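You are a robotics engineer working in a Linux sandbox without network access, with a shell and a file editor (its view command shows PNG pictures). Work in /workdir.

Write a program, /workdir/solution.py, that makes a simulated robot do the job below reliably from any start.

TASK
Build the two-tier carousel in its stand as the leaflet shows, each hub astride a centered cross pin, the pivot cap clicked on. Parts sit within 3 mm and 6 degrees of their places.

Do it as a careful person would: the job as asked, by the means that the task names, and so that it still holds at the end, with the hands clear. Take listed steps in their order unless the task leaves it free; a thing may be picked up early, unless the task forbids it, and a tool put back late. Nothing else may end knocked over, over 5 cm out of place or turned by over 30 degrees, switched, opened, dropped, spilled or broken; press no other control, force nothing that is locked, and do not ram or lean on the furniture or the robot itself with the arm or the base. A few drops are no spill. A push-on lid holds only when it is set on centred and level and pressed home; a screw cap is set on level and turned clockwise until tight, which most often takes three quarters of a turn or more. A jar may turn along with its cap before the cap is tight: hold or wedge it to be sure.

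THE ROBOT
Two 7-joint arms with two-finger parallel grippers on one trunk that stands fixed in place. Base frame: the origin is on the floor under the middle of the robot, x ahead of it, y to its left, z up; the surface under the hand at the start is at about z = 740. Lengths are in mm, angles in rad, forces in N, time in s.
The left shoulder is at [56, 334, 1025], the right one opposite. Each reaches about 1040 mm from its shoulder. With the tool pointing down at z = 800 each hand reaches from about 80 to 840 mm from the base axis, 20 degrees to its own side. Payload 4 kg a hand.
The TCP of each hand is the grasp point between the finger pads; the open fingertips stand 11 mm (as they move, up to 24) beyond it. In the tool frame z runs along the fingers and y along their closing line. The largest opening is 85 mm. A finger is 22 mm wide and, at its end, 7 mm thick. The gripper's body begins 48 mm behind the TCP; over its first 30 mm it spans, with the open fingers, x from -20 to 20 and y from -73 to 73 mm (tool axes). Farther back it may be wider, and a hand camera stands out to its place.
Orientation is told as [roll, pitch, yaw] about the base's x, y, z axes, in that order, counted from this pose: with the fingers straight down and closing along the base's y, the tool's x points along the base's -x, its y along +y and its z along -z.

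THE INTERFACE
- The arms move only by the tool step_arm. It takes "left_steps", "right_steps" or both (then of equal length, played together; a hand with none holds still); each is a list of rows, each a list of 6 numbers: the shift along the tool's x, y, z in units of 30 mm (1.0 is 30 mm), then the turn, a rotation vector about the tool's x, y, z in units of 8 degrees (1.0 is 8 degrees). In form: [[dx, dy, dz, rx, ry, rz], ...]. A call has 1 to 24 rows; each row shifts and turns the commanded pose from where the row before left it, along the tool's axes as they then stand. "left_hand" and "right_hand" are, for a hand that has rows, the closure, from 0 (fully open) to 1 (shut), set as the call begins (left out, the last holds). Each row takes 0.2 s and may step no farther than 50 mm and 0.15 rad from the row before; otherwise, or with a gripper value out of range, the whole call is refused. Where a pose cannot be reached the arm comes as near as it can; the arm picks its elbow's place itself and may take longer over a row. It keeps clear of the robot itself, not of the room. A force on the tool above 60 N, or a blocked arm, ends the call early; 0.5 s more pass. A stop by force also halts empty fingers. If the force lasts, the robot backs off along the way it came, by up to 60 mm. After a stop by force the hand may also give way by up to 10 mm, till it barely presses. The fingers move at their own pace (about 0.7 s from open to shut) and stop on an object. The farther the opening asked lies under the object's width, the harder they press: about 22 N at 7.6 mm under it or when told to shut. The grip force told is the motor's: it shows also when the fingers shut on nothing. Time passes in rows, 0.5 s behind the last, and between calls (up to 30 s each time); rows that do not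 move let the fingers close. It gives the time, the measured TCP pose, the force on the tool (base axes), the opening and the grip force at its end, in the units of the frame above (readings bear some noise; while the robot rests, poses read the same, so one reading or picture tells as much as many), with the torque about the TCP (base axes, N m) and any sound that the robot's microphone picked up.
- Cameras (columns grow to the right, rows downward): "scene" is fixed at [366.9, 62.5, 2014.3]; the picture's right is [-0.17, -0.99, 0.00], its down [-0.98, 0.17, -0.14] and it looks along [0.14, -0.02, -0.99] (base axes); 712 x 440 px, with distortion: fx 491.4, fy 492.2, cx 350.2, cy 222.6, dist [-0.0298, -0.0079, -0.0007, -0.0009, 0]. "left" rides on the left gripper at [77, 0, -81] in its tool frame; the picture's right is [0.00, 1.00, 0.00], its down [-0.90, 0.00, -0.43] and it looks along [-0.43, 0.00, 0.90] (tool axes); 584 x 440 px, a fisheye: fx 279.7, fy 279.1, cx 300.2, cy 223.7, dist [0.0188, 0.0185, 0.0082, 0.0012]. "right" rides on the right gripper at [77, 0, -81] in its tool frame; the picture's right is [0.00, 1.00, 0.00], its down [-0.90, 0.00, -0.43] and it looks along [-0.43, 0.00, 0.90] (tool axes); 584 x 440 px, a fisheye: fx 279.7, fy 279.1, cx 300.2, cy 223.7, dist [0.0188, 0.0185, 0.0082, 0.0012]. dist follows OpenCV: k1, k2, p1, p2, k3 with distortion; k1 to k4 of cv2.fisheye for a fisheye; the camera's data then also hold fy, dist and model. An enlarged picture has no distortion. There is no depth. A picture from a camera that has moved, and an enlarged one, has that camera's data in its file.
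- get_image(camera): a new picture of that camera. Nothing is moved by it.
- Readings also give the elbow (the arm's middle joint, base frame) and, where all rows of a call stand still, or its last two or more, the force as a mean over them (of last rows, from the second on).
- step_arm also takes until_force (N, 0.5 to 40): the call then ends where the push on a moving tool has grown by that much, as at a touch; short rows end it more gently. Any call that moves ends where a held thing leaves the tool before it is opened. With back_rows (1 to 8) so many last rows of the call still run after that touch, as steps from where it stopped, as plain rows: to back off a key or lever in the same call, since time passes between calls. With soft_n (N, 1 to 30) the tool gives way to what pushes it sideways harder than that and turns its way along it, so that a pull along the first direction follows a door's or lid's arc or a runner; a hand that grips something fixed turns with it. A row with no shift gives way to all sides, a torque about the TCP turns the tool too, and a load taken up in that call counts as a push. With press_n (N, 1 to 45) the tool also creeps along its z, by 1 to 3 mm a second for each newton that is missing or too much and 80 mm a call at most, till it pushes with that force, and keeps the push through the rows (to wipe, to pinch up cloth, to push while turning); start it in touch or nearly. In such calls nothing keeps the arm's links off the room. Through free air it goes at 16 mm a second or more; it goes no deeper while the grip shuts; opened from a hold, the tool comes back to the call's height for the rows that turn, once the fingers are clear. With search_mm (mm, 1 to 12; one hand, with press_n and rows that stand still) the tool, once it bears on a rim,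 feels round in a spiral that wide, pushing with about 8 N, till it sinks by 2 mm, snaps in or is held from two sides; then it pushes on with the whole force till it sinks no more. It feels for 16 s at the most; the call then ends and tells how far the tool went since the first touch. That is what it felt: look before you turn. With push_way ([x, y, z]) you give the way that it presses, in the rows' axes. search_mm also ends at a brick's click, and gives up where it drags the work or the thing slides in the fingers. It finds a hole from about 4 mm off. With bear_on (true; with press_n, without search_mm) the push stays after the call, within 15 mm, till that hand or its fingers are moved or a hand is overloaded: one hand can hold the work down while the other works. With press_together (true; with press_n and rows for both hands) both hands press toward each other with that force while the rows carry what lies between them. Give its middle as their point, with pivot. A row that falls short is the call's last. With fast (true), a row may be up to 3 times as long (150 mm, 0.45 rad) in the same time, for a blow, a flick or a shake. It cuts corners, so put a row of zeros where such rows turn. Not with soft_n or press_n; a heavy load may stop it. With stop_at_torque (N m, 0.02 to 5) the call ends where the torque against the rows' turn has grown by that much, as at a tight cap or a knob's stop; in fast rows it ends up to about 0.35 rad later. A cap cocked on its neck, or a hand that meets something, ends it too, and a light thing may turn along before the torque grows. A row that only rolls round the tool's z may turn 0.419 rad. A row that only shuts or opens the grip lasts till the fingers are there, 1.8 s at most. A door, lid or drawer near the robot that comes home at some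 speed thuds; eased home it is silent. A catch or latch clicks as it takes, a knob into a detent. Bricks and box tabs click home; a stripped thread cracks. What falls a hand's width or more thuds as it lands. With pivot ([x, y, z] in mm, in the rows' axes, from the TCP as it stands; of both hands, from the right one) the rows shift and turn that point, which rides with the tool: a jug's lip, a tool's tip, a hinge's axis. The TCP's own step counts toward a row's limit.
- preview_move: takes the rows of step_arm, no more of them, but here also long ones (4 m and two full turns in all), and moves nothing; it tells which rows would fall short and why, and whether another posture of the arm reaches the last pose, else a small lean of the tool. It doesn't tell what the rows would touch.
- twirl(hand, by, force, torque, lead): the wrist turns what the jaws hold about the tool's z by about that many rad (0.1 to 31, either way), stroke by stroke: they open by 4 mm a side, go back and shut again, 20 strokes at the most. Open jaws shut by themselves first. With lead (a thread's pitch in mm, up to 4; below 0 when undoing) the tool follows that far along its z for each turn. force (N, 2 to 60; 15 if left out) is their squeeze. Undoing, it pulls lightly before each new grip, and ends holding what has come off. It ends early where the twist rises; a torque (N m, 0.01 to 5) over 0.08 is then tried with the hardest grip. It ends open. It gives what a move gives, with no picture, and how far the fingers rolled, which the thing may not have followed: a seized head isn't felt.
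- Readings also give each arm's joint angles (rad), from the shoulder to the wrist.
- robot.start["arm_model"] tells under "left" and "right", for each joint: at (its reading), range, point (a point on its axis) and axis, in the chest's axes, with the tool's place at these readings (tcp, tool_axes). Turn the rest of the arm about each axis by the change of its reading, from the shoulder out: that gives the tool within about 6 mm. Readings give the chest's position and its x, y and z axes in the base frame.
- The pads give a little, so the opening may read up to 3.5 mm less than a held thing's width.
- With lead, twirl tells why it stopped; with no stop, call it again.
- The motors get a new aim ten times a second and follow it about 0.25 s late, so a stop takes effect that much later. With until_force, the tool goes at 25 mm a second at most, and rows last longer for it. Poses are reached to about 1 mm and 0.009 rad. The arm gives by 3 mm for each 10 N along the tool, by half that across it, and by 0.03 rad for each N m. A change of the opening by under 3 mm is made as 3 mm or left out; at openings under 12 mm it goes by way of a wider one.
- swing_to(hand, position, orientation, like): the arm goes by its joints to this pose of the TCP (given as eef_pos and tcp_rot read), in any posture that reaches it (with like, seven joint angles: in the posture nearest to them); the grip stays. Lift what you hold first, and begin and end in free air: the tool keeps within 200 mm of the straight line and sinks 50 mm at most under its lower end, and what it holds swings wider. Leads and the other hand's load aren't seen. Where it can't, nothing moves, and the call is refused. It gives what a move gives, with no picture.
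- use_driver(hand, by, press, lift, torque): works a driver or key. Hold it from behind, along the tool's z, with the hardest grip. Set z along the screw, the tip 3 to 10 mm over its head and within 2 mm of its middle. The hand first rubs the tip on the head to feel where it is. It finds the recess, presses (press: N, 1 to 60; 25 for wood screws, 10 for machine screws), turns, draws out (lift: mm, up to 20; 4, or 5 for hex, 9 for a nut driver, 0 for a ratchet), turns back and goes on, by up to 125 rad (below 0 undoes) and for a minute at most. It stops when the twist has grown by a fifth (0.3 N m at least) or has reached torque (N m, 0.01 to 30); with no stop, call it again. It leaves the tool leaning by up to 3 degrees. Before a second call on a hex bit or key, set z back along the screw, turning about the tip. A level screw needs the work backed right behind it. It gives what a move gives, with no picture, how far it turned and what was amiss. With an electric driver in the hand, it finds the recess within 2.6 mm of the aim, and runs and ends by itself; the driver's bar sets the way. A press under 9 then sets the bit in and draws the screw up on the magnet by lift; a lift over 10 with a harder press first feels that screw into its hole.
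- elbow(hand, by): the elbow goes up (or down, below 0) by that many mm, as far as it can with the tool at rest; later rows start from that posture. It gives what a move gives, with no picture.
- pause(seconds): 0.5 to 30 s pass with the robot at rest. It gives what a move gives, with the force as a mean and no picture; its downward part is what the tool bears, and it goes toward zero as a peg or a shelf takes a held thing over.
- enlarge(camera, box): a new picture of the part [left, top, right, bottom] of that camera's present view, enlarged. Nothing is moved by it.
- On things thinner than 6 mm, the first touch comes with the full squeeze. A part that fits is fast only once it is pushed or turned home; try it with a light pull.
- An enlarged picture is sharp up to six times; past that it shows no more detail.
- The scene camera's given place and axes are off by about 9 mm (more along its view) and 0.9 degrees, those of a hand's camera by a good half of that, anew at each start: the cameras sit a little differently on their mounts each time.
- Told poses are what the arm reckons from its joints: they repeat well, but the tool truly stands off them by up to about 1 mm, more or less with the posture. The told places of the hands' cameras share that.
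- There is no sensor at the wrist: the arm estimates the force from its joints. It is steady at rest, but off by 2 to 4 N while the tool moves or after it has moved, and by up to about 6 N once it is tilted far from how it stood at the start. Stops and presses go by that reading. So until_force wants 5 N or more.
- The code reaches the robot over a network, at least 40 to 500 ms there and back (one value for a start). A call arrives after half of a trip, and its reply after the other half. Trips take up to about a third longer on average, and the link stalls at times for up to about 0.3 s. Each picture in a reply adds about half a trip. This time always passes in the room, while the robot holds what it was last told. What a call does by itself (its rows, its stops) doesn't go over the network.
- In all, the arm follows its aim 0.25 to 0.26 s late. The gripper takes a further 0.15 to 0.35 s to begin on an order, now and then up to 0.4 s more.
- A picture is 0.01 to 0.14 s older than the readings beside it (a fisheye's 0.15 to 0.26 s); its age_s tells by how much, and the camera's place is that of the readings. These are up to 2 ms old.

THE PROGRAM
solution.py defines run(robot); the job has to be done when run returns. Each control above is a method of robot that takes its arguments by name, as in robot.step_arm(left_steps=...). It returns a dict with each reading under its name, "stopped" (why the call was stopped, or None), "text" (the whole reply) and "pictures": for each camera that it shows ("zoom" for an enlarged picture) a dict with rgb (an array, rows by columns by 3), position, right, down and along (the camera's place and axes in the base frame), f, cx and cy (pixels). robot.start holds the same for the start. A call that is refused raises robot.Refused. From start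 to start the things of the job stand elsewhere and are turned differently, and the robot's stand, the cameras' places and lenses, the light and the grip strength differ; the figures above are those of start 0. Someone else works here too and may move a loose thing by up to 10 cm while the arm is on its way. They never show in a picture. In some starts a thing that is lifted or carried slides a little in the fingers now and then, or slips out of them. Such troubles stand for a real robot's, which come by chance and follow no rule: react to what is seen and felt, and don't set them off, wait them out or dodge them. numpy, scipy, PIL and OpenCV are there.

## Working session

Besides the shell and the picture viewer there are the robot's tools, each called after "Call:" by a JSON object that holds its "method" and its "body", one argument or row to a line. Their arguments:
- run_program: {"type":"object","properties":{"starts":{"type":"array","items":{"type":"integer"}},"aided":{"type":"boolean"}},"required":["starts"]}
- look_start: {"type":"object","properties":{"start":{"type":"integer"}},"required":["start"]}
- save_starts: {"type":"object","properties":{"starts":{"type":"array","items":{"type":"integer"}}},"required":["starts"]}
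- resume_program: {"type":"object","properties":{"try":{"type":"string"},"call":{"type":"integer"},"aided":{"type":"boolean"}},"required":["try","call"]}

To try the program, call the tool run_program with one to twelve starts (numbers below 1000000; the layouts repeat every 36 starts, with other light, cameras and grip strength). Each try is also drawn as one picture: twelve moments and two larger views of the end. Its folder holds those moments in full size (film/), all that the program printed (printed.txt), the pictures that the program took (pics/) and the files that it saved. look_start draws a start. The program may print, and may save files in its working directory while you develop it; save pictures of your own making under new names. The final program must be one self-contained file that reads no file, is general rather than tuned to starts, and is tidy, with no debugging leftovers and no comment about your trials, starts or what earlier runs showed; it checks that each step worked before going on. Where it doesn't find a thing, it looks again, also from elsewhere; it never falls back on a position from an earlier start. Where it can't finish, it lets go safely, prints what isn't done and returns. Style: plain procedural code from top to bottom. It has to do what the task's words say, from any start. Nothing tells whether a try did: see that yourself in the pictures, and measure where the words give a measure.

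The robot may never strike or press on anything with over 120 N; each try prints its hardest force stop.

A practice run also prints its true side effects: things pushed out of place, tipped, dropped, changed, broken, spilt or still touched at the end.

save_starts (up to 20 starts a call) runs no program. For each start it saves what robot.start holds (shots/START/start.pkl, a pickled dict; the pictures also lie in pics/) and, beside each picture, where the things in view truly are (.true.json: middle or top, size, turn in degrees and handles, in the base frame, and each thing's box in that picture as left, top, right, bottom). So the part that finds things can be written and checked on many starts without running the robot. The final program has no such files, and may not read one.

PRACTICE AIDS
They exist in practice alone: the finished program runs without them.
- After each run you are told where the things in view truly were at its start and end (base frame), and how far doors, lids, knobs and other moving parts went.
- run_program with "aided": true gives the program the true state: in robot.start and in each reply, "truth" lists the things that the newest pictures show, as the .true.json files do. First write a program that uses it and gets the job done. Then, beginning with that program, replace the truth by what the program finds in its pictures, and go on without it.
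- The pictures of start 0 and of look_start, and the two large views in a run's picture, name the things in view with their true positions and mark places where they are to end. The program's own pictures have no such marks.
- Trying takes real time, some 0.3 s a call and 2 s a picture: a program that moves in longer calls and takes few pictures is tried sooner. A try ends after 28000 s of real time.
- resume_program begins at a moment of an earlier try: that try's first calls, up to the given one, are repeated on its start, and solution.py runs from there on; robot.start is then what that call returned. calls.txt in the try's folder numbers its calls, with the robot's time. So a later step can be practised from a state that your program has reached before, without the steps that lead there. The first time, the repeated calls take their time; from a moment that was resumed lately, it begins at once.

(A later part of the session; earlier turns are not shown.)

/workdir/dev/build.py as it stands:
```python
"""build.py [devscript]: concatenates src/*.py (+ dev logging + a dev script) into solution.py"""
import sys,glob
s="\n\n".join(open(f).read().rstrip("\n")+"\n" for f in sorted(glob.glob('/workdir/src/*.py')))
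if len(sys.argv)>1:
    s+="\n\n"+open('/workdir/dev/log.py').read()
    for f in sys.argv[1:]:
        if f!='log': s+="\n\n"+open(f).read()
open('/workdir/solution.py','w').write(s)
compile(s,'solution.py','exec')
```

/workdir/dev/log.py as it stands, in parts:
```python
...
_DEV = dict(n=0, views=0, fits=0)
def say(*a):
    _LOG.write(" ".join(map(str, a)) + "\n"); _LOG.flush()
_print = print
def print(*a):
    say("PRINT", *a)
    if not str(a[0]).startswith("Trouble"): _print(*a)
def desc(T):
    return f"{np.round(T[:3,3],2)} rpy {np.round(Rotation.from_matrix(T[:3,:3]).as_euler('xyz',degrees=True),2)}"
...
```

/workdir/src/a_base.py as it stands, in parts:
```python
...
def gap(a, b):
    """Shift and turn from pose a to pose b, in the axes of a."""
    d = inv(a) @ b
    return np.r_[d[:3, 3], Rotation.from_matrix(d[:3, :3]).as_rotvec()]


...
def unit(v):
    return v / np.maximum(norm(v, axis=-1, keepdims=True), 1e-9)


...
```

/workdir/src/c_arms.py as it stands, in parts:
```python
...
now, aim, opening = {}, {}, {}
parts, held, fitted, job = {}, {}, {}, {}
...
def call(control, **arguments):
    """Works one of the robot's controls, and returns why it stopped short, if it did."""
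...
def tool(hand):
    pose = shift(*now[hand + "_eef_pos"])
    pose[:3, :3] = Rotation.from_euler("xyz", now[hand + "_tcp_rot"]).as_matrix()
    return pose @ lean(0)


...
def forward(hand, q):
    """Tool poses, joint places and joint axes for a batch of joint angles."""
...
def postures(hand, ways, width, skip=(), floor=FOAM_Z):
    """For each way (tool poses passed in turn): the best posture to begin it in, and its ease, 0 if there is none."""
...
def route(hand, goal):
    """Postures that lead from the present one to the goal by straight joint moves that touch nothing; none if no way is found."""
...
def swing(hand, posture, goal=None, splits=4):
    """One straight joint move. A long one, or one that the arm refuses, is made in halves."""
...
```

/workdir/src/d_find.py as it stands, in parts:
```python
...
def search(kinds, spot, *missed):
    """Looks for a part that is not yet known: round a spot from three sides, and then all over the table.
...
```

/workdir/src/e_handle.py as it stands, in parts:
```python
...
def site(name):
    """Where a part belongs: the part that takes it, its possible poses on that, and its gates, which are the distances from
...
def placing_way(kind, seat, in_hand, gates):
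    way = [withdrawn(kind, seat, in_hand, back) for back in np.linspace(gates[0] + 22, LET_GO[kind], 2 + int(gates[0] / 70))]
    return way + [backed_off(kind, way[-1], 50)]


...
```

View /workdir/dev/m.png

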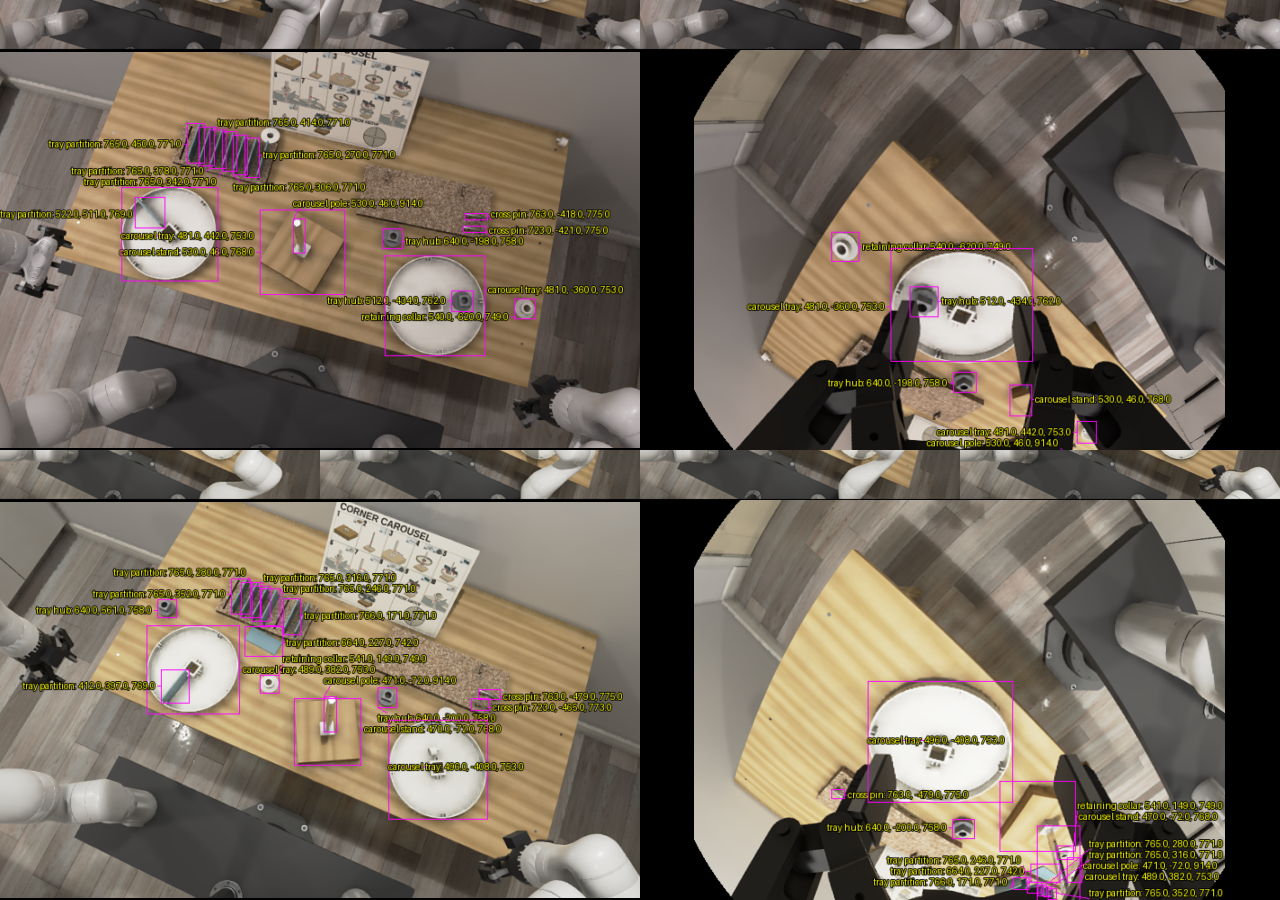

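```bash
cd /workdir && for d in runs/02[567]_start* runs/03[012]_start*; do python3 - "$d" <<'E'
import sys,re
L=open(sys.argv[1]+'/log.txt').read().splitlines(); fn=''; t0=0; org=None
for i,l in enumerate(L):
    if l.startswith('>>'): fn=l[3:]
    if 'SLIP' in l:
        m=re.search(r'SLIP in (\S+) the (.*) slipped out of the fingers (\[.*?\]) rpy (\[.*?\])',l)
        # last close
        j=max(k for k in range(i) if "_hand'" in L[k])
        tj=re.search(r't(\d+)',L[j])[1]; p=re.search(r'p(\[.*?\])',L[j])[1]
        nxt=next((x for x in L[i:i+400] if x.startswith(('REFOUND','=====','PRINT Stopped'))),'')
        print(sys.argv[1][5:],m[2],'|',fn,m[1],'dt',int(re.search(r't(\d+)',l)[1])-int(tj),'from',p,'at',m[3],'->',nxt[:60])
E
done
```

```text
026_start37 hub 1 | present right swing_to dt 7 from [684.1, -248.6, 802.1] at [ 703.69 -232.42  867.48] -> ===== tray 1
026_start40 tray 1 | hover tray 1 step_arm dt 4 from [494.8, 315.2, 766.9] at [493.67 318.94 820.12] -> ===== partition 1
027_start37 tray 1 | present left swing_to dt 7 from [423.6, 310.2, 766.7] at [ 408.14  197.89 1061.72] -> REFOUND tray 1 [392.82 210.23 738.62] rpy [-0.05 -0.01 55.64
027_start37 partition 1 | enter left 22.2 step_arm dt 33 from [739.8, 336.2, 800.8] at [521.87  24.02 909.59] -> ===== partition 2
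027_start40 tray 1 | present left swing_to dt 8 from [495.3, 314.7, 767.6] at [ 527.22  196.32 1020.17] -> REFOUND tray 1 [527.36 211.03 739.04] rpy [  0.02  -0.04 163
027_start40 cap | present right swing_to dt 5 from [825.3, -541.6, 787.1] at [ 834.52 -411.83 1046.37] -> PRINT Stopped: a cap is not to be found. Not done: cap, the 
027_start44 hub 1 | hover hub 1 step_arm dt 2 from [598.8, -324.6, 801.7] at [ 605.82 -324.46  783.27] -> ===== tray 1
027_start44 partition 4 | hover partition 4 step_arm dt 4 from [617.6, 177.0, 802.3] at [618.47 177.03 841.8 ] -> ===== collar 1
027_start50 cap | present right swing_to dt 5 from [770.8, -374.7, 787.5] at [ 758.74 -239.3   916.85] -> PRINT Stopped: a cap is not to be found. Not done: cap, the 
027_start53 partition 1 | hover partition 1 step_arm dt 3 from [662.2, 336.3, 801.7] at [666.43 335.85 848.3 ] -> ===== partition 2
027_start53 cap | present right swing_to dt 7 from [701.1, -511.3, 787.0] at [ 662.95 -290.69 1003.79] -> PRINT Stopped: a cap is not to be found. Not done: cap, the 
027_start54 partition 1 | hover partition 1 step_arm dt 2 from [714.7, 285.7, 800.1] at [714.43 285.04 796.59] -> ===== partition 2
027_start54 hub 2 | hover hub 2 step_arm dt 2 from [685.0, -383.4, 801.9] at [ 684.78 -391.39  784.89] -> ===== tray 2
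027_start54 partition 6 | hover partition 6 step_arm dt 2 from [713.9, 105.9, 802.5] at [713.17 106.16 795.19] -> ===== partition 7
032_start42 hub 1 | hover hub 1 swing_to dt 6 from [757.4, -100.1, 802.8] at [757.25 -92.22 839.95] -> ===== collar 1
```

```bash
cd /workdir && cat > dev/r_cap.py <<'E'
_present2 = present
_DEV["drops"] = 0
_R = np.random.default_rng(int(_time.time()))
class Again(Exception): pass
def present(hand):
    name, in_hand = held[hand]
    if name != "cap": return _present2(hand)
    if _DEV["drops"]: _print("RECOVERED after calls", _DEV["n"] - _DEV["t0"], "from", _DEV.get("where"))
    if _DEV["drops"] >= 5: return _present2(hand)
    _DEV["drops"] += 1
    base, seats, gates = site(name)
    q, ease = postures(hand, [placing_way("cap", parts[base] @ seat, in_hand, gates) for seat in seats], opening[hand])
    path = route(hand, q[np.argmax(ease)])
    share = _R.uniform(0.1, 0.55) * (len(path) - 1); k = int(share)
    for node in path[1:k + 1]: swing(hand, node)
    swing(hand, path[k] + (share - k) * (path[k + 1] - path[k]))
    way = unit(gap(tool(hand), forward(hand, path[k + 1])[0][0])[:3])
    held.pop(hand); parts[name] = tool(hand) @ in_hand; opening[hand] = 47
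    say("DROP", name, desc(parts[name])); _print("DROP", np.round(parts[name][:3, 3]), "pole", np.round(parts["pole"][:2, 3]))
    call("step_arm", **{hand + "_steps": [[*(way * 0.5), 0, 0, 0]] * 4, hand + "_hand": 1 - 47 / 85}); aim[hand] = tool(hand)
    _DEV["t0"] = _DEV["n"]
    raise Again()
_refind2 = refind
def refind(name):
    _refind2(name)
    _DEV["where"] = (np.round(parts[name][:3, 3]).tolist(), round(math.degrees(math.acos(min(1, parts[name][2, 2])))))
_install2 = install
def install(name):
    first = True
    while True:
        try:
            if not first:
                job.clear(); refind(name)
            return _install3(name, not first)
        except Again: first = False
def _install3(name, upset):
    global recover
    _recover = recover
    def marked():
        job["upset"] = job["upset"] or upset; _recover()
    recover = marked
    try: _install2(name)
    finally: recover = _recover
E
python3 dev/build.py dev/r_cap.py
```

```text
(no output)
```

Call:
{"method": "run_program", "body": {
  "starts": [72,74,77,79,82,84,87,90]
}}

```text
start 72: the program ran to its end; ended at 3084 s after 2673 calls; force stops 0; side effects: none; picture: runs/033_start72/film.png
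truly, at the start (base frame, mm): carousel stand middle [530.0, 46.0, 768.0], turned 164.0 degrees; carousel pole middle [823.0, -237.0, 781.0], turned 3.0 degrees; cross pin middle [723.0, -421.0, 775.0], turned -87.0 degrees; tray hub middle [731.0, -125.0, 778.0], turned -87.0 degrees; carousel tray middle [481.0, 442.0, 753.0], turned -121.0 degrees; tray partition middle [765.0, 486.0, 771.0], turned 0.0 degrees; tray partition middle [765.0, 450.0, 771.0], turned 0.0 degrees; tray partition middle [765.0, 414.0, 771.0], turned 0.0 degrees; tray partition middle [765.0, 378.0, 771.0], turned 0.0 degrees; retaining collar middle [740.0, -271.0, 769.0], turned -87.0 degrees; cross pin middle [763.0, -418.0, 775.0], turned -87.0 degrees; tray hub middle [736.0, -197.0, 778.0], turned -87.0 degrees; carousel tray middle [481.0, -360.0, 753.0], turned 20.0 degrees; tray partition middle [765.0, 342.0, 771.0], turned 0.0 degrees; tray partition middle [765.0, 306.0, 771.0], turned 0.0 degrees; tray partition middle [765.0, 270.0, 771.0], turned 0.0 degrees
truly, at the end (base frame, mm): carousel stand middle [531.0, 46.0, 768.0], turned 164.0 degrees; carousel pole middle [531.0, 46.0, 913.0], turned 164.0 degrees; cross pin middle [530.0, 46.0, 835.0], turned -16.0 degrees; tray hub middle [531.0, 46.0, 849.0], turned -106.0 degrees; carousel tray middle [531.0, 47.0, 860.0], turned -16.0 degrees; tray partition middle [455.0, 68.0, 876.0], turned -16.0 degrees; tray partition middle [607.0, 25.0, 876.0], turned 164.0 degrees; tray partition middle [510.0, -30.0, 877.0], turned 74.0 degrees; tray partition middle [552.0, 122.0, 876.0], turned -106.0 degrees; retaining collar middle [531.0, 46.0, 910.0], turned -43.0 degrees; cross pin middle [531.0, 46.0, 975.0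], turned -16.0 degrees; tray hub middle [531.0, 46.0, 989.0], turned -16.0 degrees; carousel tray middle [532.0, 46.0, 1000.0], turned -16.0 degrees; tray partition middle [456.0, 69.0, 1016.0], turned -16.0 degrees; tray partition middle [608.0, 25.0, 1016.0], turned -16.0 degrees; tray partition middle [510.0, -29.0, 1017.0], turned -106.0 degrees
DROP [ 656.  -64. 1071.] pole [531.  46.]
RECOVERED after calls 1104 from ([705.0, -93.0, 782.0], 129)
DROP [ 464. -419. 1390.] pole [531.  46.]
Stopped: the cap could not be fitted. Not done: cap, the cap's click.

start 74: the program ran to its end; ended at 2145 s after 2081 calls; force stops 0; side effects: none; picture: runs/033_start74/film.png
truly, at the start (base frame, mm): carousel stand middle [364.0, -95.0, 768.0], turned -41.0 degrees; carousel pole middle [671.0, -375.0, 781.0], turned -5.0 degrees; cross pin middle [545.0, -542.0, 775.0], turned -95.0 degrees; tray hub middle [597.0, -250.0, 778.0], turned -95.0 degrees; carousel tray middle [335.0, 274.0, 753.0], turned 125.0 degrees; tray partition middle [615.0, 336.0, 771.0], turned 0.0 degrees; tray partition middle [615.0, 300.0, 771.0], turned 0.0 degrees; tray partition middle [615.0, 264.0, 771.0], turned 0.0 degrees; tray partition middle [615.0, 228.0, 771.0], turned 0.0 degrees; retaining collar middle [584.0, -397.0, 769.0], turned -95.0 degrees; cross pin middle [585.0, -546.0, 775.0], turned -95.0 degrees; tray hub middle [590.0, -323.0, 778.0], turned -95.0 degrees; carousel tray middle [340.0, -408.0, 753.0], turned -91.0 degrees; tray partition middle [615.0, 192.0, 771.0], turned 0.0 degrees; tray partition middle [615.0, 156.0, 771.0], turned 0.0 degrees; tray partition middle [615.0, 120.0, 771.0], turned 0.0 degrees
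truly, at the end (base frame, mm): carousel stand middle [365.0, -95.0, 768.0], turned -41.0 degrees; carousel pole middle [365.0, -95.0, 913.0], turned -41.0 degrees; cross pin middle [364.0, -95.0, 835.0], turned -41.0 degrees; tray hub middle [364.0, -96.0, 849.0], turned -41.0 degrees; carousel tray middle [364.0, -96.0, 860.0], turned 139.0 degrees; tray partition middle [304.0, -44.0, 876.0], turned 139.0 degrees; tray partition middle [424.0, -148.0, 876.0], turned -41.0 degrees; tray partition middle [312.0, -157.0, 876.0], turned -131.0 degrees; tray partition middle [416.0, -36.0, 877.0], turned 49.0 degrees; retaining collar middle [365.0, -95.0, 910.0], turned -60.0 degrees; cross pin middle [363.0, -94.0, 975.0], turned -41.0 degrees; tray hub middle [364.0, -96.0, 989.0], turned -41.0 degrees; carousel tray middle [364.0, -96.0, 1000.0], turned 49.0 degrees; tray partition middle [311.0, -156.0, 1015.0], turned 49.0 degrees; tray partition middle [417.0, -36.0, 1017.0], turned 49.0 degrees; tray partition middle [423.0, -148.0, 1016.0], turned -41.0 degrees
DROP [ 660. -387.  964.] pole [364. -95.]
RECOVERED after calls 35 from ([652.0, -361.0, 760.0], 0)
DROP [ 640. -253.  999.] pole [364. -95.]
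RECOVERED after calls 31 from ([659.0, -230.0, 760.0], 0)
DROP [ 620. -161.  962.] pole [364. -95.]
Stopped: the cap could not be fitted. Not done: cap, the cap's click.

start 77: the program ran to its end; ended at 3093 s after 2877 calls; force stops 0; side effects: none; picture: runs/033_start77/film.png
truly, at the start (base frame, mm): carousel stand middle [424.0, 64.0, 768.0], turned 91.0 degrees; carousel pole middle [775.0, -262.0, 781.0], turned 0.0 degrees; cross pin middle [665.0, -440.0, 775.0], turned -90.0 degrees; tray hub middle [690.0, -145.0, 778.0], turned -90.0 degrees; carousel tray middle [404.0, 404.0, 753.0], turned -37.0 degrees; tray partition middle [715.0, 436.0, 771.0], turned 0.0 degrees; tray partition middle [715.0, 400.0, 771.0], turned 0.0 degrees; tray partition middle [715.0, 364.0, 771.0], turned 0.0 degrees; tray partition middle [715.0, 328.0, 771.0], turned 0.0 degrees; retaining collar middle [690.0, -292.0, 769.0], turned -90.0 degrees; cross pin middle [705.0, -440.0, 775.0], turned -90.0 degrees; tray hub middle [690.0, -218.0, 778.0], turned -90.0 degrees; carousel tray middle [414.0, -407.0, 753.0], turned -109.0 degrees; tray partition middle [715.0, 292.0, 771.0], turned 0.0 degrees; tray partition middle [715.0, 256.0, 771.0], turned 0.0 degrees; tray partition middle [715.0, 220.0, 771.0], turned 0.0 degrees
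truly, at the end (base frame, mm): carousel stand middle [424.0, 65.0, 768.0], turned 91.0 degrees; carousel pole middle [424.0, 66.0, 913.0], turned -179.0 degrees; cross pin middle [423.0, 66.0, 835.0], turned -180.0 degrees; tray hub middle [424.0, 66.0, 849.0], turned -90.0 degrees; carousel tray middle [424.0, 66.0, 860.0], turned 90.0 degrees; tray partition middle [345.0, 66.0, 876.0], turned -180.0 degrees; tray partition middle [504.0, 67.0, 876.0], turned 0.0 degrees; tray partition middle [425.0, -12.0, 877.0], turned -90.0 degrees; tray partition middle [424.0, 146.0, 876.0], turned -90.0 degrees; retaining collar middle [424.0, 66.0, 910.0], turned -56.0 degrees; cross pin middle [423.0, 66.0, 975.0], turned 1.0 degrees; tray hub middle [424.0, 66.0, 989.0], turned -89.0 degrees; carousel tray middle [424.0, 66.0, 1000.0], turned -89.0 degrees; tray partition middle [423.0, 146.0, 1016.0], turned -89.0 degrees; tray partition middle [425.0, -12.0, 1017.0], turned -89.0 degrees; tray partition middle [344.0, 65.0, 1016.0], turned 1.0 degrees
DROP [ 793. -351.  954.] pole [423.  67.]
RECOVERED after calls 40 from ([786.0, -313.0, 760.0], 0)
DROP [ 723. -166.  997.] pole [423.  67.]
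RECOVERED after calls 84 from ([579.0, -206.0, 754.0], 90)
DROP [ 561.  230. 1000.] pole [423.  67.]
RECOVERED after calls 714 from ([638.0, 342.0, 753.0], 90)
DROP [ 701.  172. 1154.] pole [423.  67.]
Stopped: the cap could not be fitted. Not done: cap, the cap's click.

start 79: the program ran to its end; ended at 1017 s after 697 calls; force stops 0; side effects: none; picture: runs/033_start79/film.png
truly, at the start (base frame, mm): carousel stand middle [414.0, -157.0, 768.0], turned 81.0 degrees; carousel pole middle [780.0, -404.0, 781.0], turned -2.0 degrees; cross pin middle [664.0, -577.0, 775.0], turned -92.0 degrees; tray hub middle [700.0, -283.0, 778.0], turned -92.0 degrees; carousel tray middle [439.0, 162.0, 753.0], turned 165.0 degrees; tray partition middle [733.0, 285.0, 771.0], turned -5.0 degrees; tray partition middle [730.0, 249.0, 771.0], turned -5.0 degrees; tray partition middle [727.0, 213.0, 771.0], turned -5.0 degrees; tray partition middle [724.0, 178.0, 771.0], turned -5.0 degrees; retaining collar middle [694.0, -430.0, 769.0], turned -92.0 degrees; cross pin middle [704.0, -579.0, 775.0], turned -92.0 degrees; tray hub middle [697.0, -356.0, 778.0], turned -92.0 degrees; carousel tray middle [462.0, -492.0, 753.0], turned -101.0 degrees; tray partition middle [721.0, 142.0, 771.0], turned -5.0 degrees; tray partition middle [718.0, 106.0, 771.0], turned -5.0 degrees; tray partition middle [716.0, 70.0, 771.0], turned -5.0 degrees
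truly, at the end (base frame, mm): carousel stand middle [414.0, -157.0, 768.0], turned 81.0 degrees; carousel pole middle [414.0, -157.0, 913.0], turned -9.0 degrees; cross pin middle [413.0, -157.0, 835.0], turned -9.0 degrees; tray hub middle [414.0, -157.0, 849.0], turned -99.0 degrees; carousel tray middle [414.0, -157.0, 860.0], turned 170.0 degrees; tray partition middle [428.0, -78.0, 874.0], turned 80.0 degrees; tray partition middle [693.0, -313.0, 762.0], turned 146.0 degrees; tray partition middle [727.0, 213.0, 771.0], turned -5.0 degrees; tray partition middle [724.0, 178.0, 771.0], turned -5.0 degrees; retaining collar middle [694.0, -430.0, 769.0], turned -92.0 degrees; cross pin middle [704.0, -579.0, 775.0], turned -92.0 degrees; tray hub middle [690.0, -366.0, 778.0], turned -91.0 degrees; carousel tray middle [462.0, -492.0, 753.0], turned -101.0 degrees; tray partition middle [721.0, 142.0, 771.0], turned -5.0 degrees; tray partition middle [718.0, 106.0, 771.0], turned -5.0 degrees; tray partition middle [716.0, 70.0, 771.0], turned -5.0 degrees
Stopped: the partition 2 could not be fitted. Not done: partition 2, partition 3, partition 4, collar 1, pin 2, hub 2, tray 2, partition 5, partition 6, partition 7, partition 8, collar 2, cap, the cap's click.

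start 82: the program ran to its end; ended at 1114 s after 702 calls; force stops 0; side effects: none; picture: runs/033_start82/film.png
truly, at the start (base frame, mm): carousel stand middle [508.0, -75.0, 768.0], turned 68.0 degrees; carousel pole middle [825.0, -312.0, 781.0], turned 0.0 degrees; cross pin middle [715.0, -490.0, 775.0], turned -90.0 degrees; tray hub middle [740.0, -195.0, 778.0], turned -90.0 degrees; carousel tray middle [491.0, 281.0, 753.0], turned 0.0 degrees; tray partition middle [784.0, 382.0, 771.0], turned -5.0 degrees; tray partition middle [781.0, 346.0, 771.0], turned -5.0 degrees; tray partition middle [778.0, 310.0, 771.0], turned -5.0 degrees; tray partition middle [774.0, 274.0, 771.0], turned -5.0 degrees; retaining collar middle [740.0, -342.0, 769.0], turned -90.0 degrees; cross pin middle [755.0, -490.0, 775.0], turned -90.0 degrees; tray hub middle [740.0, -268.0, 778.0], turned -90.0 degrees; carousel tray middle [494.0, -466.0, 753.0], turned 68.0 degrees; tray partition middle [771.0, 238.0, 771.0], turned -5.0 degrees; tray partition middle [768.0, 202.0, 771.0], turned -5.0 degrees; tray partition middle [765.0, 167.0, 771.0], turned -5.0 degrees
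truly, at the end (base frame, mm): carousel stand middle [508.0, -75.0, 768.0], turned 67.0 degrees; carousel pole middle [508.0, -75.0, 913.0], turned 157.0 degrees; cross pin middle [508.0, -75.0, 835.0], turned -22.0 degrees; tray hub middle [873.0, -260.0, 768.0], turned -101.0 degrees; carousel tray middle [491.0, 281.0, 753.0], turned 0.0 degrees; tray partition middle [784.0, 382.0, 771.0], turned -5.0 degrees; tray partition middle [781.0, 346.0, 771.0], turned -5.0 degrees; tray partition middle [778.0, 310.0, 771.0], turned -5.0 degrees; tray partition middle [774.0, 274.0, 771.0], turned -5.0 degrees; retaining collar middle [740.0, -342.0, 769.0], turned -90.0 degrees; cross pin middle [755.0, -490.0, 775.0], turned -90.0 degrees; tray hub middle [740.0, -268.0, 778.0], turned -90.0 degrees; carousel tray middle [494.0, -466.0, 753.0], turned 68.0 degrees; tray partition middle [771.0, 238.0, 771.0], turned -5.0 degrees; tray partition middle [768.0, 202.0, 771.0], turned -5.0 degrees; tray partition middle [765.0, 167.0, 771.0], turned -5.0 degrees
Stopped: a hub is not to be found. Not done: hub 1, tray 1, partition 1, partition 2, partition 3, partition 4, collar 1, pin 2, hub 2, tray 2, partition 5, partition 6, partition 7, partition 8, collar 2, cap, the cap's click.

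start 84: the program ran to its end; ended at 1834 s after 1485 calls; force stops 0; side effects: none; picture: runs/033_start84/film.png
truly, at the start (base frame, mm): carousel stand middle [455.0, -25.0, 768.0], turned -17.0 degrees; carousel pole middle [778.0, -200.0, 781.0], turned 1.0 degrees; cross pin middle [671.0, -379.0, 775.0], turned -89.0 degrees; tray hub middle [692.0, -84.0, 778.0], turned -89.0 degrees; carousel tray middle [418.0, 483.0, 753.0], turned 63.0 degrees; tray partition middle [716.0, 483.0, 771.0], turned 0.0 degrees; tray partition middle [716.0, 447.0, 771.0], turned 0.0 degrees; tray partition middle [717.0, 411.0, 771.0], turned 0.0 degrees; tray partition middle [717.0, 375.0, 771.0], turned 0.0 degrees; retaining collar middle [694.0, -231.0, 769.0], turned -89.0 degrees; cross pin middle [711.0, -379.0, 775.0], turned -89.0 degrees; tray hub middle [693.0, -157.0, 778.0], turned -89.0 degrees; carousel tray middle [440.0, -350.0, 753.0], turned 149.0 degrees; tray partition middle [717.0, 339.0, 771.0], turned 0.0 degrees; tray partition middle [717.0, 303.0, 771.0], turned 0.0 degrees; tray partition middle [717.0, 267.0, 771.0], turned 0.0 degrees
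truly, at the end (base frame, mm): carousel stand middle [455.0, -25.0, 768.0], turned -17.0 degrees; carousel pole middle [455.0, -25.0, 913.0], turned 163.0 degrees; cross pin middle [454.0, -25.0, 835.0], turned -17.0 degrees; tray hub middle [455.0, -24.0, 849.0], turned 163.0 degrees; carousel tray middle [455.0, -24.0, 860.0], turned 163.0 degrees; tray partition middle [432.0, -99.0, 877.0], turned 73.0 degrees; tray partition middle [479.0, 51.0, 876.0], turned -108.0 degrees; tray partition middle [531.0, -48.0, 876.0], turned -17.0 degrees; tray partition middle [380.0, -1.0, 876.0], turned -17.0 degrees; retaining collar middle [455.0, -24.0, 910.0], turned -49.0 degrees; cross pin middle [454.0, -24.0, 975.0], turned -17.0 degrees; tray hub middle [455.0, -24.0, 989.0], turned -108.0 degrees; carousel tray middle [455.0, -24.0, 1000.0], turned 72.0 degrees; tray partition middle [380.0, 0.0, 1016.0], turned -18.0 degrees; tray partition middle [530.0, -48.0, 1016.0], turned -17.0 degrees; tray partition middle [431.0, -99.0, 1017.0], turned -108.0 degrees
DROP [ 578. -113. 1066.] pole [455. -26.]
Stopped: a cap is not to be found. Not done: cap, the cap's click.

start 87: the program ran to its end; ended at 1966 s after 1438 calls; force stops 0; side effects: none; picture: runs/033_start87/film.png
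truly, at the start (base frame, mm): carousel stand middle [399.0, 4.0, 768.0], turned 38.0 degrees; carousel pole middle [728.0, -212.0, 781.0], turned 4.0 degrees; cross pin middle [631.0, -396.0, 775.0], turned -86.0 degrees; tray hub middle [635.0, -100.0, 778.0], turned -86.0 degrees; carousel tray middle [398.0, 340.0, 753.0], turned -84.0 degrees; tray partition middle [642.0, 433.0, 771.0], turned 4.0 degrees; tray partition middle [645.0, 397.0, 771.0], turned 4.0 degrees; tray partition middle [647.0, 361.0, 771.0], turned 4.0 degrees; tray partition middle [649.0, 325.0, 771.0], turned 4.0 degrees; retaining collar middle [645.0, -247.0, 769.0], turned -86.0 degrees; cross pin middle [670.0, -394.0, 775.0], turned -86.0 degrees; tray hub middle [640.0, -173.0, 778.0], turned -86.0 degrees; carousel tray middle [402.0, -356.0, 753.0], turned -173.0 degrees; tray partition middle [652.0, 289.0, 771.0], turned 4.0 degrees; tray partition middle [654.0, 253.0, 771.0], turned 4.0 degrees; tray partition middle [656.0, 217.0, 771.0], turned 4.0 degrees
truly, at the end (base frame, mm): carousel stand middle [399.0, 4.0, 768.0], turned 38.0 degrees; carousel pole middle [399.0, 4.0, 913.0], turned 128.0 degrees; cross pin middle [543.0, 75.0, 743.0], turned 134.0 degrees; tray hub middle [399.0, 4.0, 849.0], turned -52.0 degrees; carousel tray middle [399.0, 4.0, 860.0], turned 128.0 degrees; tray partition middle [462.0, 52.0, 876.0], turned 38.0 degrees; tray partition middle [337.0, -44.0, 877.0], turned -142.0 degrees; tray partition middle [351.0, 67.0, 876.0], turned 128.0 degrees; tray partition middle [447.0, -58.0, 876.0], turned -52.0 degrees; retaining collar middle [399.0, 4.0, 910.0], turned -63.0 degrees; cross pin middle [398.0, 4.0, 835.0], turned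 -52.0 degrees; tray hub middle [640.0, -173.0, 778.0], turned -86.0 degrees; carousel tray middle [402.0, -356.0, 753.0], turned -173.0 degrees; tray partition middle [652.0, 289.0, 771.0], turned 4.0 degrees; tray partition middle [654.0, 253.0, 771.0], turned 4.0 degrees; tray partition middle [656.0, 217.0, 771.0], turned 4.0 degrees
Stopped: the pin 2 could not be fitted. Not done: pin 2, hub 2, tray 2, partition 5, partition 6, partition 7, partition 8, collar 2, cap, the cap's click.

start 90: the program ran to its end; ended at 2226 s after 1789 calls; force stops 0; side effects: none; picture: runs/033_start90/film.png
truly, at the start (base frame, mm): carousel stand middle [383.0, -147.0, 768.0], turned 180.0 degrees; carousel pole middle [770.0, -436.0, 781.0], turned 0.0 degrees; cross pin middle [659.0, -614.0, 775.0], turned -90.0 degrees; tray hub middle [685.0, -319.0, 778.0], turned -90.0 degrees; carousel tray middle [431.0, 172.0, 753.0], turned 159.0 degrees; tray partition middle [715.0, 286.0, 771.0], turned 0.0 degrees; tray partition middle [715.0, 250.0, 771.0], turned 0.0 degrees; tray partition middle [715.0, 214.0, 771.0], turned 0.0 degrees; tray partition middle [715.0, 178.0, 771.0], turned 0.0 degrees; retaining collar middle [685.0, -466.0, 769.0], turned -90.0 degrees; cross pin middle [699.0, -614.0, 775.0], turned -90.0 degrees; tray hub middle [685.0, -392.0, 778.0], turned -90.0 degrees; carousel tray middle [462.0, -453.0, 753.0], turned -83.0 degrees; tray partition middle [715.0, 142.0, 771.0], turned 0.0 degrees; tray partition middle [715.0, 106.0, 771.0], turned 0.0 degrees; tray partition middle [715.0, 70.0, 771.0], turned 0.0 degrees
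truly, at the end (base frame, mm): carousel stand middle [383.0, -147.0, 768.0], turned 179.0 degrees; carousel pole middle [383.0, -147.0, 913.0], turned -1.0 degrees; tray hub middle [382.0, -146.0, 849.0], turned 89.0 degrees; carousel tray middle [382.0, -146.0, 860.0], turned 179.0 degrees; tray partition middle [384.0, -66.0, 875.0], turned 89.0 degrees; tray partition middle [381.0, -225.0, 878.0], turned -91.0 degrees; tray partition middle [303.0, -144.0, 876.0], turned 179.0 degrees; tray partition middle [461.0, -147.0, 876.0], turned -1.0 degrees; retaining collar middle [383.0, -146.0, 910.0], turned -28.0 degrees; tray hub middle [383.0, -146.0, 989.0], turned 89.0 degrees; carousel tray middle [383.0, -147.0, 1000.0], turned -91.0 degrees; tray partition middle [303.0, -145.0, 1016.0], turned -1.0 degrees; tray partition middle [461.0, -148.0, 1016.0], turned -1.0 degrees; tray partition middle [381.0, -225.0, 1016.0], turned -91.0 degrees; tray partition middle [384.0, -67.0, 1017.0], turned -91.0 degrees; retaining collar middle [383.0, -146.0, 1050.0], turned -33.0 degrees
DROP [ 724. -417.  957.] pole [ 382. -146.]
RECOVERED after calls 165 from ([558.0, -345.0, 754.0], 90)
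DROP [ 663.   45. 1161.] pole [ 382. -146.]
RECOVERED after calls 231 from ([597.0, -394.0, 754.0], 90)
DROP [591.  38. 975.] pole [ 382. -146.]
Stopped: the cap could not be fitted. Not done: cap, the cap's click.
```

```bash
cd /workdir; grep -n "=====\|REFOUND\|TROUBLE\|SLIP\|sightings.*(\[\|>> " runs/033_start79/log.txt | awk -F: '$1>80' | sed -n '/===== partition 2/,$p' | cut -c1-200 | head -70; echo; grep -n "=====\|REFOUND\|TROUBLE\|SLIP\|sightings.*(\[" runs/033_start82/log.txt | sed -n '/===== hub 1/,$p' | cut -c1-200 | head -40; echo; grep -n "=====\|REFOUND\|TROUBLE\|SLIP\|sightings.*(\[\|trace" runs/033_start87/log.txt | sed -n '/===== pole/,$p' | cut -c1-200 | head -60
```

```text
453:===== partition 2
454:>> recover
455:>> fetch partition 2
456:>> hover partition 2
477:>> present left
478:  #398 t596 SLIP in swing_to the partition 2 slipped out of the fingers [ 624.54 -220.18 1073.43] rpy [-11.    27.22 110.01] stopped (left hand): the held thing left the tool; the commanded pose i
479:TROUBLE in present the partition 2 slipped out of the fingers
482:>> refind partition 2
483:>> search
488:  sightings ['partition'] 771 tilt 0 [([683.0, -311.0], 0.37), ([708.0, -267.0], 0.42)]
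489:  sightings ['partition'] 762 tilt 90 [([693.0, -295.0], 0.5)]
491:REFOUND partition 2 [ 693.21 -295.42  761.77] rpy [ 89.97  -0.03 144.3 ]
492:>> recover
493:>> fetch partition 2
494:>> hover partition 2
523:TROUBLE in fetch the fingers missed the partition 2
526:>> recover
527:>> fetch partition 2
528:>> hover partition 2
558:>> hand_over right
561:TROUBLE in hand_over a place is out of the right arm's reach
564:>> recover
565:>> withdraw right
566:>> put_back right
574:>> fetch partition 2
575:>> hover partition 2
601:  #476 t711 SLIP in step_arm the partition 2 slipped out of the fingers [ 693.92 -300.63  788.72] rpy [ 90.15   0.29 146.88] chest axes: [[1.0, 0.0, 0.0], [0.0, 1.0, 0.0], [0.0, 0.0, 1.0]]
602:TROUBLE in fetch the partition 2 slipped out of the fingers
605:>> recover
606:>> fetch partition 2
607:>> hover partition 2
637:>> hand_over right
640:TROUBLE in hand_over a place is out of the right arm's reach
643:>> recover
644:>> withdraw right
645:>> put_back right
653:>> fetch partition 2
654:>> hover partition 2
683:>> hand_over right
686:TROUBLE in hand_over a place is out of the right arm's reach
689:>> recover
690:>> withdraw right
691:>> put_back right
699:>> fetch partition 2
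700:>> hover partition 2
729:>> hand_over right
732:TROUBLE in hand_over a place is out of the right arm's reach
735:>> recover
736:>> withdraw right
737:>> put_back right
745:>> fetch partition 2
746:>> hover partition 2
774:TROUBLE in fetch the fingers missed the partition 2
777:>> recover
778:>> fetch partition 2
779:>> hover partition 2
798:>> hover partition 2
827:>> hand_over right
830:TROUBLE in hand_over a place is out of the right arm's reach
833:>> recover
834:>> withdraw right
835:>> put_back right
843:>> fetch partition 2
844:>> hover partition 2
873:>> hand_over right
876:TROUBLE in hand_over a place is out of the right arm's reach
879:>> recover
880:>> withdraw right
881:>> put_back right
889:>> fetch partition 2

485:===== hub 1
502:TROUBLE in fetch the hub 1 is no longer under the fingers
509:  sightings ['hub'] 760 tilt 0 [([770.0, -200.0], 0.62)]
521:REFOUND hub 1 [ 770.2  -200.18  760.04] rpy [ 0.08 -0.08 89.12]
547:  #451 t753 SLIP in step_arm the hub 1 slipped out of the fingers [ 770.79 -199.81  833.01] rpy [-0.28 -0.3  88.95] stopped in row 4 (right hand): the held thing left the tool; the commanded pose 
548:TROUBLE in fetch the hub 1 slipped out of the fingers
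584:  #475 t789 SLIP in swing_to the hub 1 slipped out of the fingers [ 831.86  -88.71 1034.88] rpy [  7.05  55.89 162.45] stopped (right hand): the held thing left the tool; the commanded pose is now
585:TROUBLE in present the hub 1 slipped out of the fingers
695:  sightings ['hub'] 768 tilt 90 [([302.0, -279.0], np.float32(0.31))]
699:  sightings ['hub'] 768 tilt 90 [([304.0, -281.0], np.float32(0.31))]
711:  sightings ['hub'] 788 tilt 90 [([811.0, 382.0], np.float32(0.33))]
724:  sightings ['hub'] 768 tilt 90 [([258.0, 123.0], np.float32(0.32))]
726:  sightings ['hub'] 768 tilt 90 [([258.0, 123.0], np.float32(0.36))]
728:  sightings ['hub'] 768 tilt 90 [([257.0, 122.0], np.float32(0.31))]
733:TROUBLE in search a hub is not to be found

89:===== pole
153:===== pin 1
177:  #168 t301 SLIP in swing_to the pin 1 slipped out of the fingers [647.28  69.41 992.85] rpy [123.39 -29.23  24.38] stopped (right hand): the held thing left the tool; the commanded pose is now th
178:TROUBLE in present the pin 1 slipped out of the fingers
187:  sightings ['pin'] 775 tilt 90 [([557.0, 83.0], 0.31)]
188:  sightings ['pin'] 763 tilt 90 [([554.0, 78.0], 0.35)]
189:  sightings ['pin'] 743 tilt 90 [([544.0, 76.0], 0.43)]
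194:  sightings ['pin'] 763 tilt 90 [([550.0, 65.0], 0.32)]
195:  sightings ['pin'] 743 tilt 90 [([543.0, 75.0], 0.39)]
199:  sightings ['pin'] 775 tilt 90 [([554.0, 84.0], 0.33)]
200:  sightings ['pin'] 763 tilt 90 [([551.0, 78.0], 0.39)]
201:  sightings ['pin'] 743 tilt 90 [([543.0, 75.0], 0.48)]
202:REFOUND pin 1 [543.14  75.26 743.13] rpy [90.04 -0.   44.14]
215:  trace True [ 670.19 -391.78  775.89] rpy [89.04 -0.    4.03]
224:  trace True [ 670.61 -393.1   775.41] rpy [89.69 -0.    3.95]
302:===== hub 1
377:===== tray 1
450:===== partition 1
519:===== partition 2
586:===== partition 3
653:===== partition 4
721:===== collar 1
782:===== pin 2
786:TROUBLE in hover neither hand can take the pin 2 to its place
795:  sightings ['pin'] 763 tilt 90 [([547.0, 73.0], 0.39)]
796:  sightings ['pin'] 743 tilt 90 [([543.0, 73.0], 0.46)]
797:REFOUND pin 2 [543.38  72.84 742.9 ] rpy [90.   -0.   44.42]
801:TROUBLE in hover neither hand can take the pin 2 to its place
809:  sightings ['pin'] 763 tilt 90 [([547.0, 73.0], 0.39)]
810:  sightings ['pin'] 743 tilt 90 [([544.0, 73.0], 0.41)]
816:  sightings ['pin'] 743 tilt 90 [([543.0, 75.0], 0.3)]
820:  sightings ['pin'] 775 tilt 90 [([549.0, 81.0], 0.31)]
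821:  sightings ['pin'] 763 tilt 90 [([547.0, 79.0], 0.33)]
822:  sightings ['pin'] 743 tilt 90 [([544.0, 75.0], 0.4)]
823:REFOUND pin 2 [543.9   72.6  743.06] rpy [90.03 -0.   44.54]
827:TROUBLE in hover neither hand can take the pin 2 to its place
834:  sightings ['pin'] 775 tilt 90 [([549.0, 74.0], 0.31)]
835:  sightings ['pin'] 763 tilt 90 [([547.0, 73.0], 0.36)]
836:  sightings ['pin'] 743 tilt 90 [([544.0, 73.0], 0.43)]
842:  sightings ['pin'] 743 tilt 90 [([542.0, 74.0], 0.3)]
846:  sightings ['pin'] 775 tilt 90 [([549.0, 81.0], 0.33)]
847:  sightings ['pin'] 763 tilt 90 [([547.0, 79.0], 0.32)]
848:  sightings ['pin'] 743 tilt 90 [([543.0, 75.0], 0.4)]
849:REFOUND pin 2 [548.94  80.62 774.97] rpy [90.01 -0.   44.25]
853:TROUBLE in hover neither hand can take the pin 2 to its place
861:  sightings ['pin'] 763 tilt 90 [([547.0, 73.0], 0.37)]
862:  sightings ['pin'] 743 tilt 90 [([542.0, 74.0], 0.41)]
868:  sightings ['pin'] 743 tilt 90 [([542.0, 75.0], 0.31)]
872:  sightings ['pin'] 775 tilt 90 [([549.0, 81.0], 0.32)]
873:  sightings ['pin'] 763 tilt 90 [([547.0, 79.0], 0.32)]
874:  sightings ['pin'] 743 tilt 90 [([543.0, 75.0], 0.4)]
875:REFOUND pin 2 [542.3   74.32 743.16] rpy [90.04 -0.   44.33]
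879:TROUBLE in hover neither hand can take the pin 2 to its place
887:  sightings ['pin'] 763 tilt 90 [([547.0, 73.0], 0.35)]
888:  sightings ['pin'] 743 tilt 90 [([542.0, 74.0], 0.41)]
894:  sightings ['pin'] 743 tilt 90 [([543.0, 76.0], 0.33)]
899:  sightings ['pin'] 763 tilt 90 [([547.0, 78.0], 0.35)]
900:  sightings ['pin'] 743 tilt 90 [([543.0, 75.0], 0.4)]
903:  sightings ['pin'] 775 tilt 90 [([586.0, 184.0], np.float32(0.3)), ([597.0, 192.0], np.float32(0.32))]
904:  sightings ['pin'] 763 tilt 90 [([582.0, 186.0], np.float32(0.33))]
```

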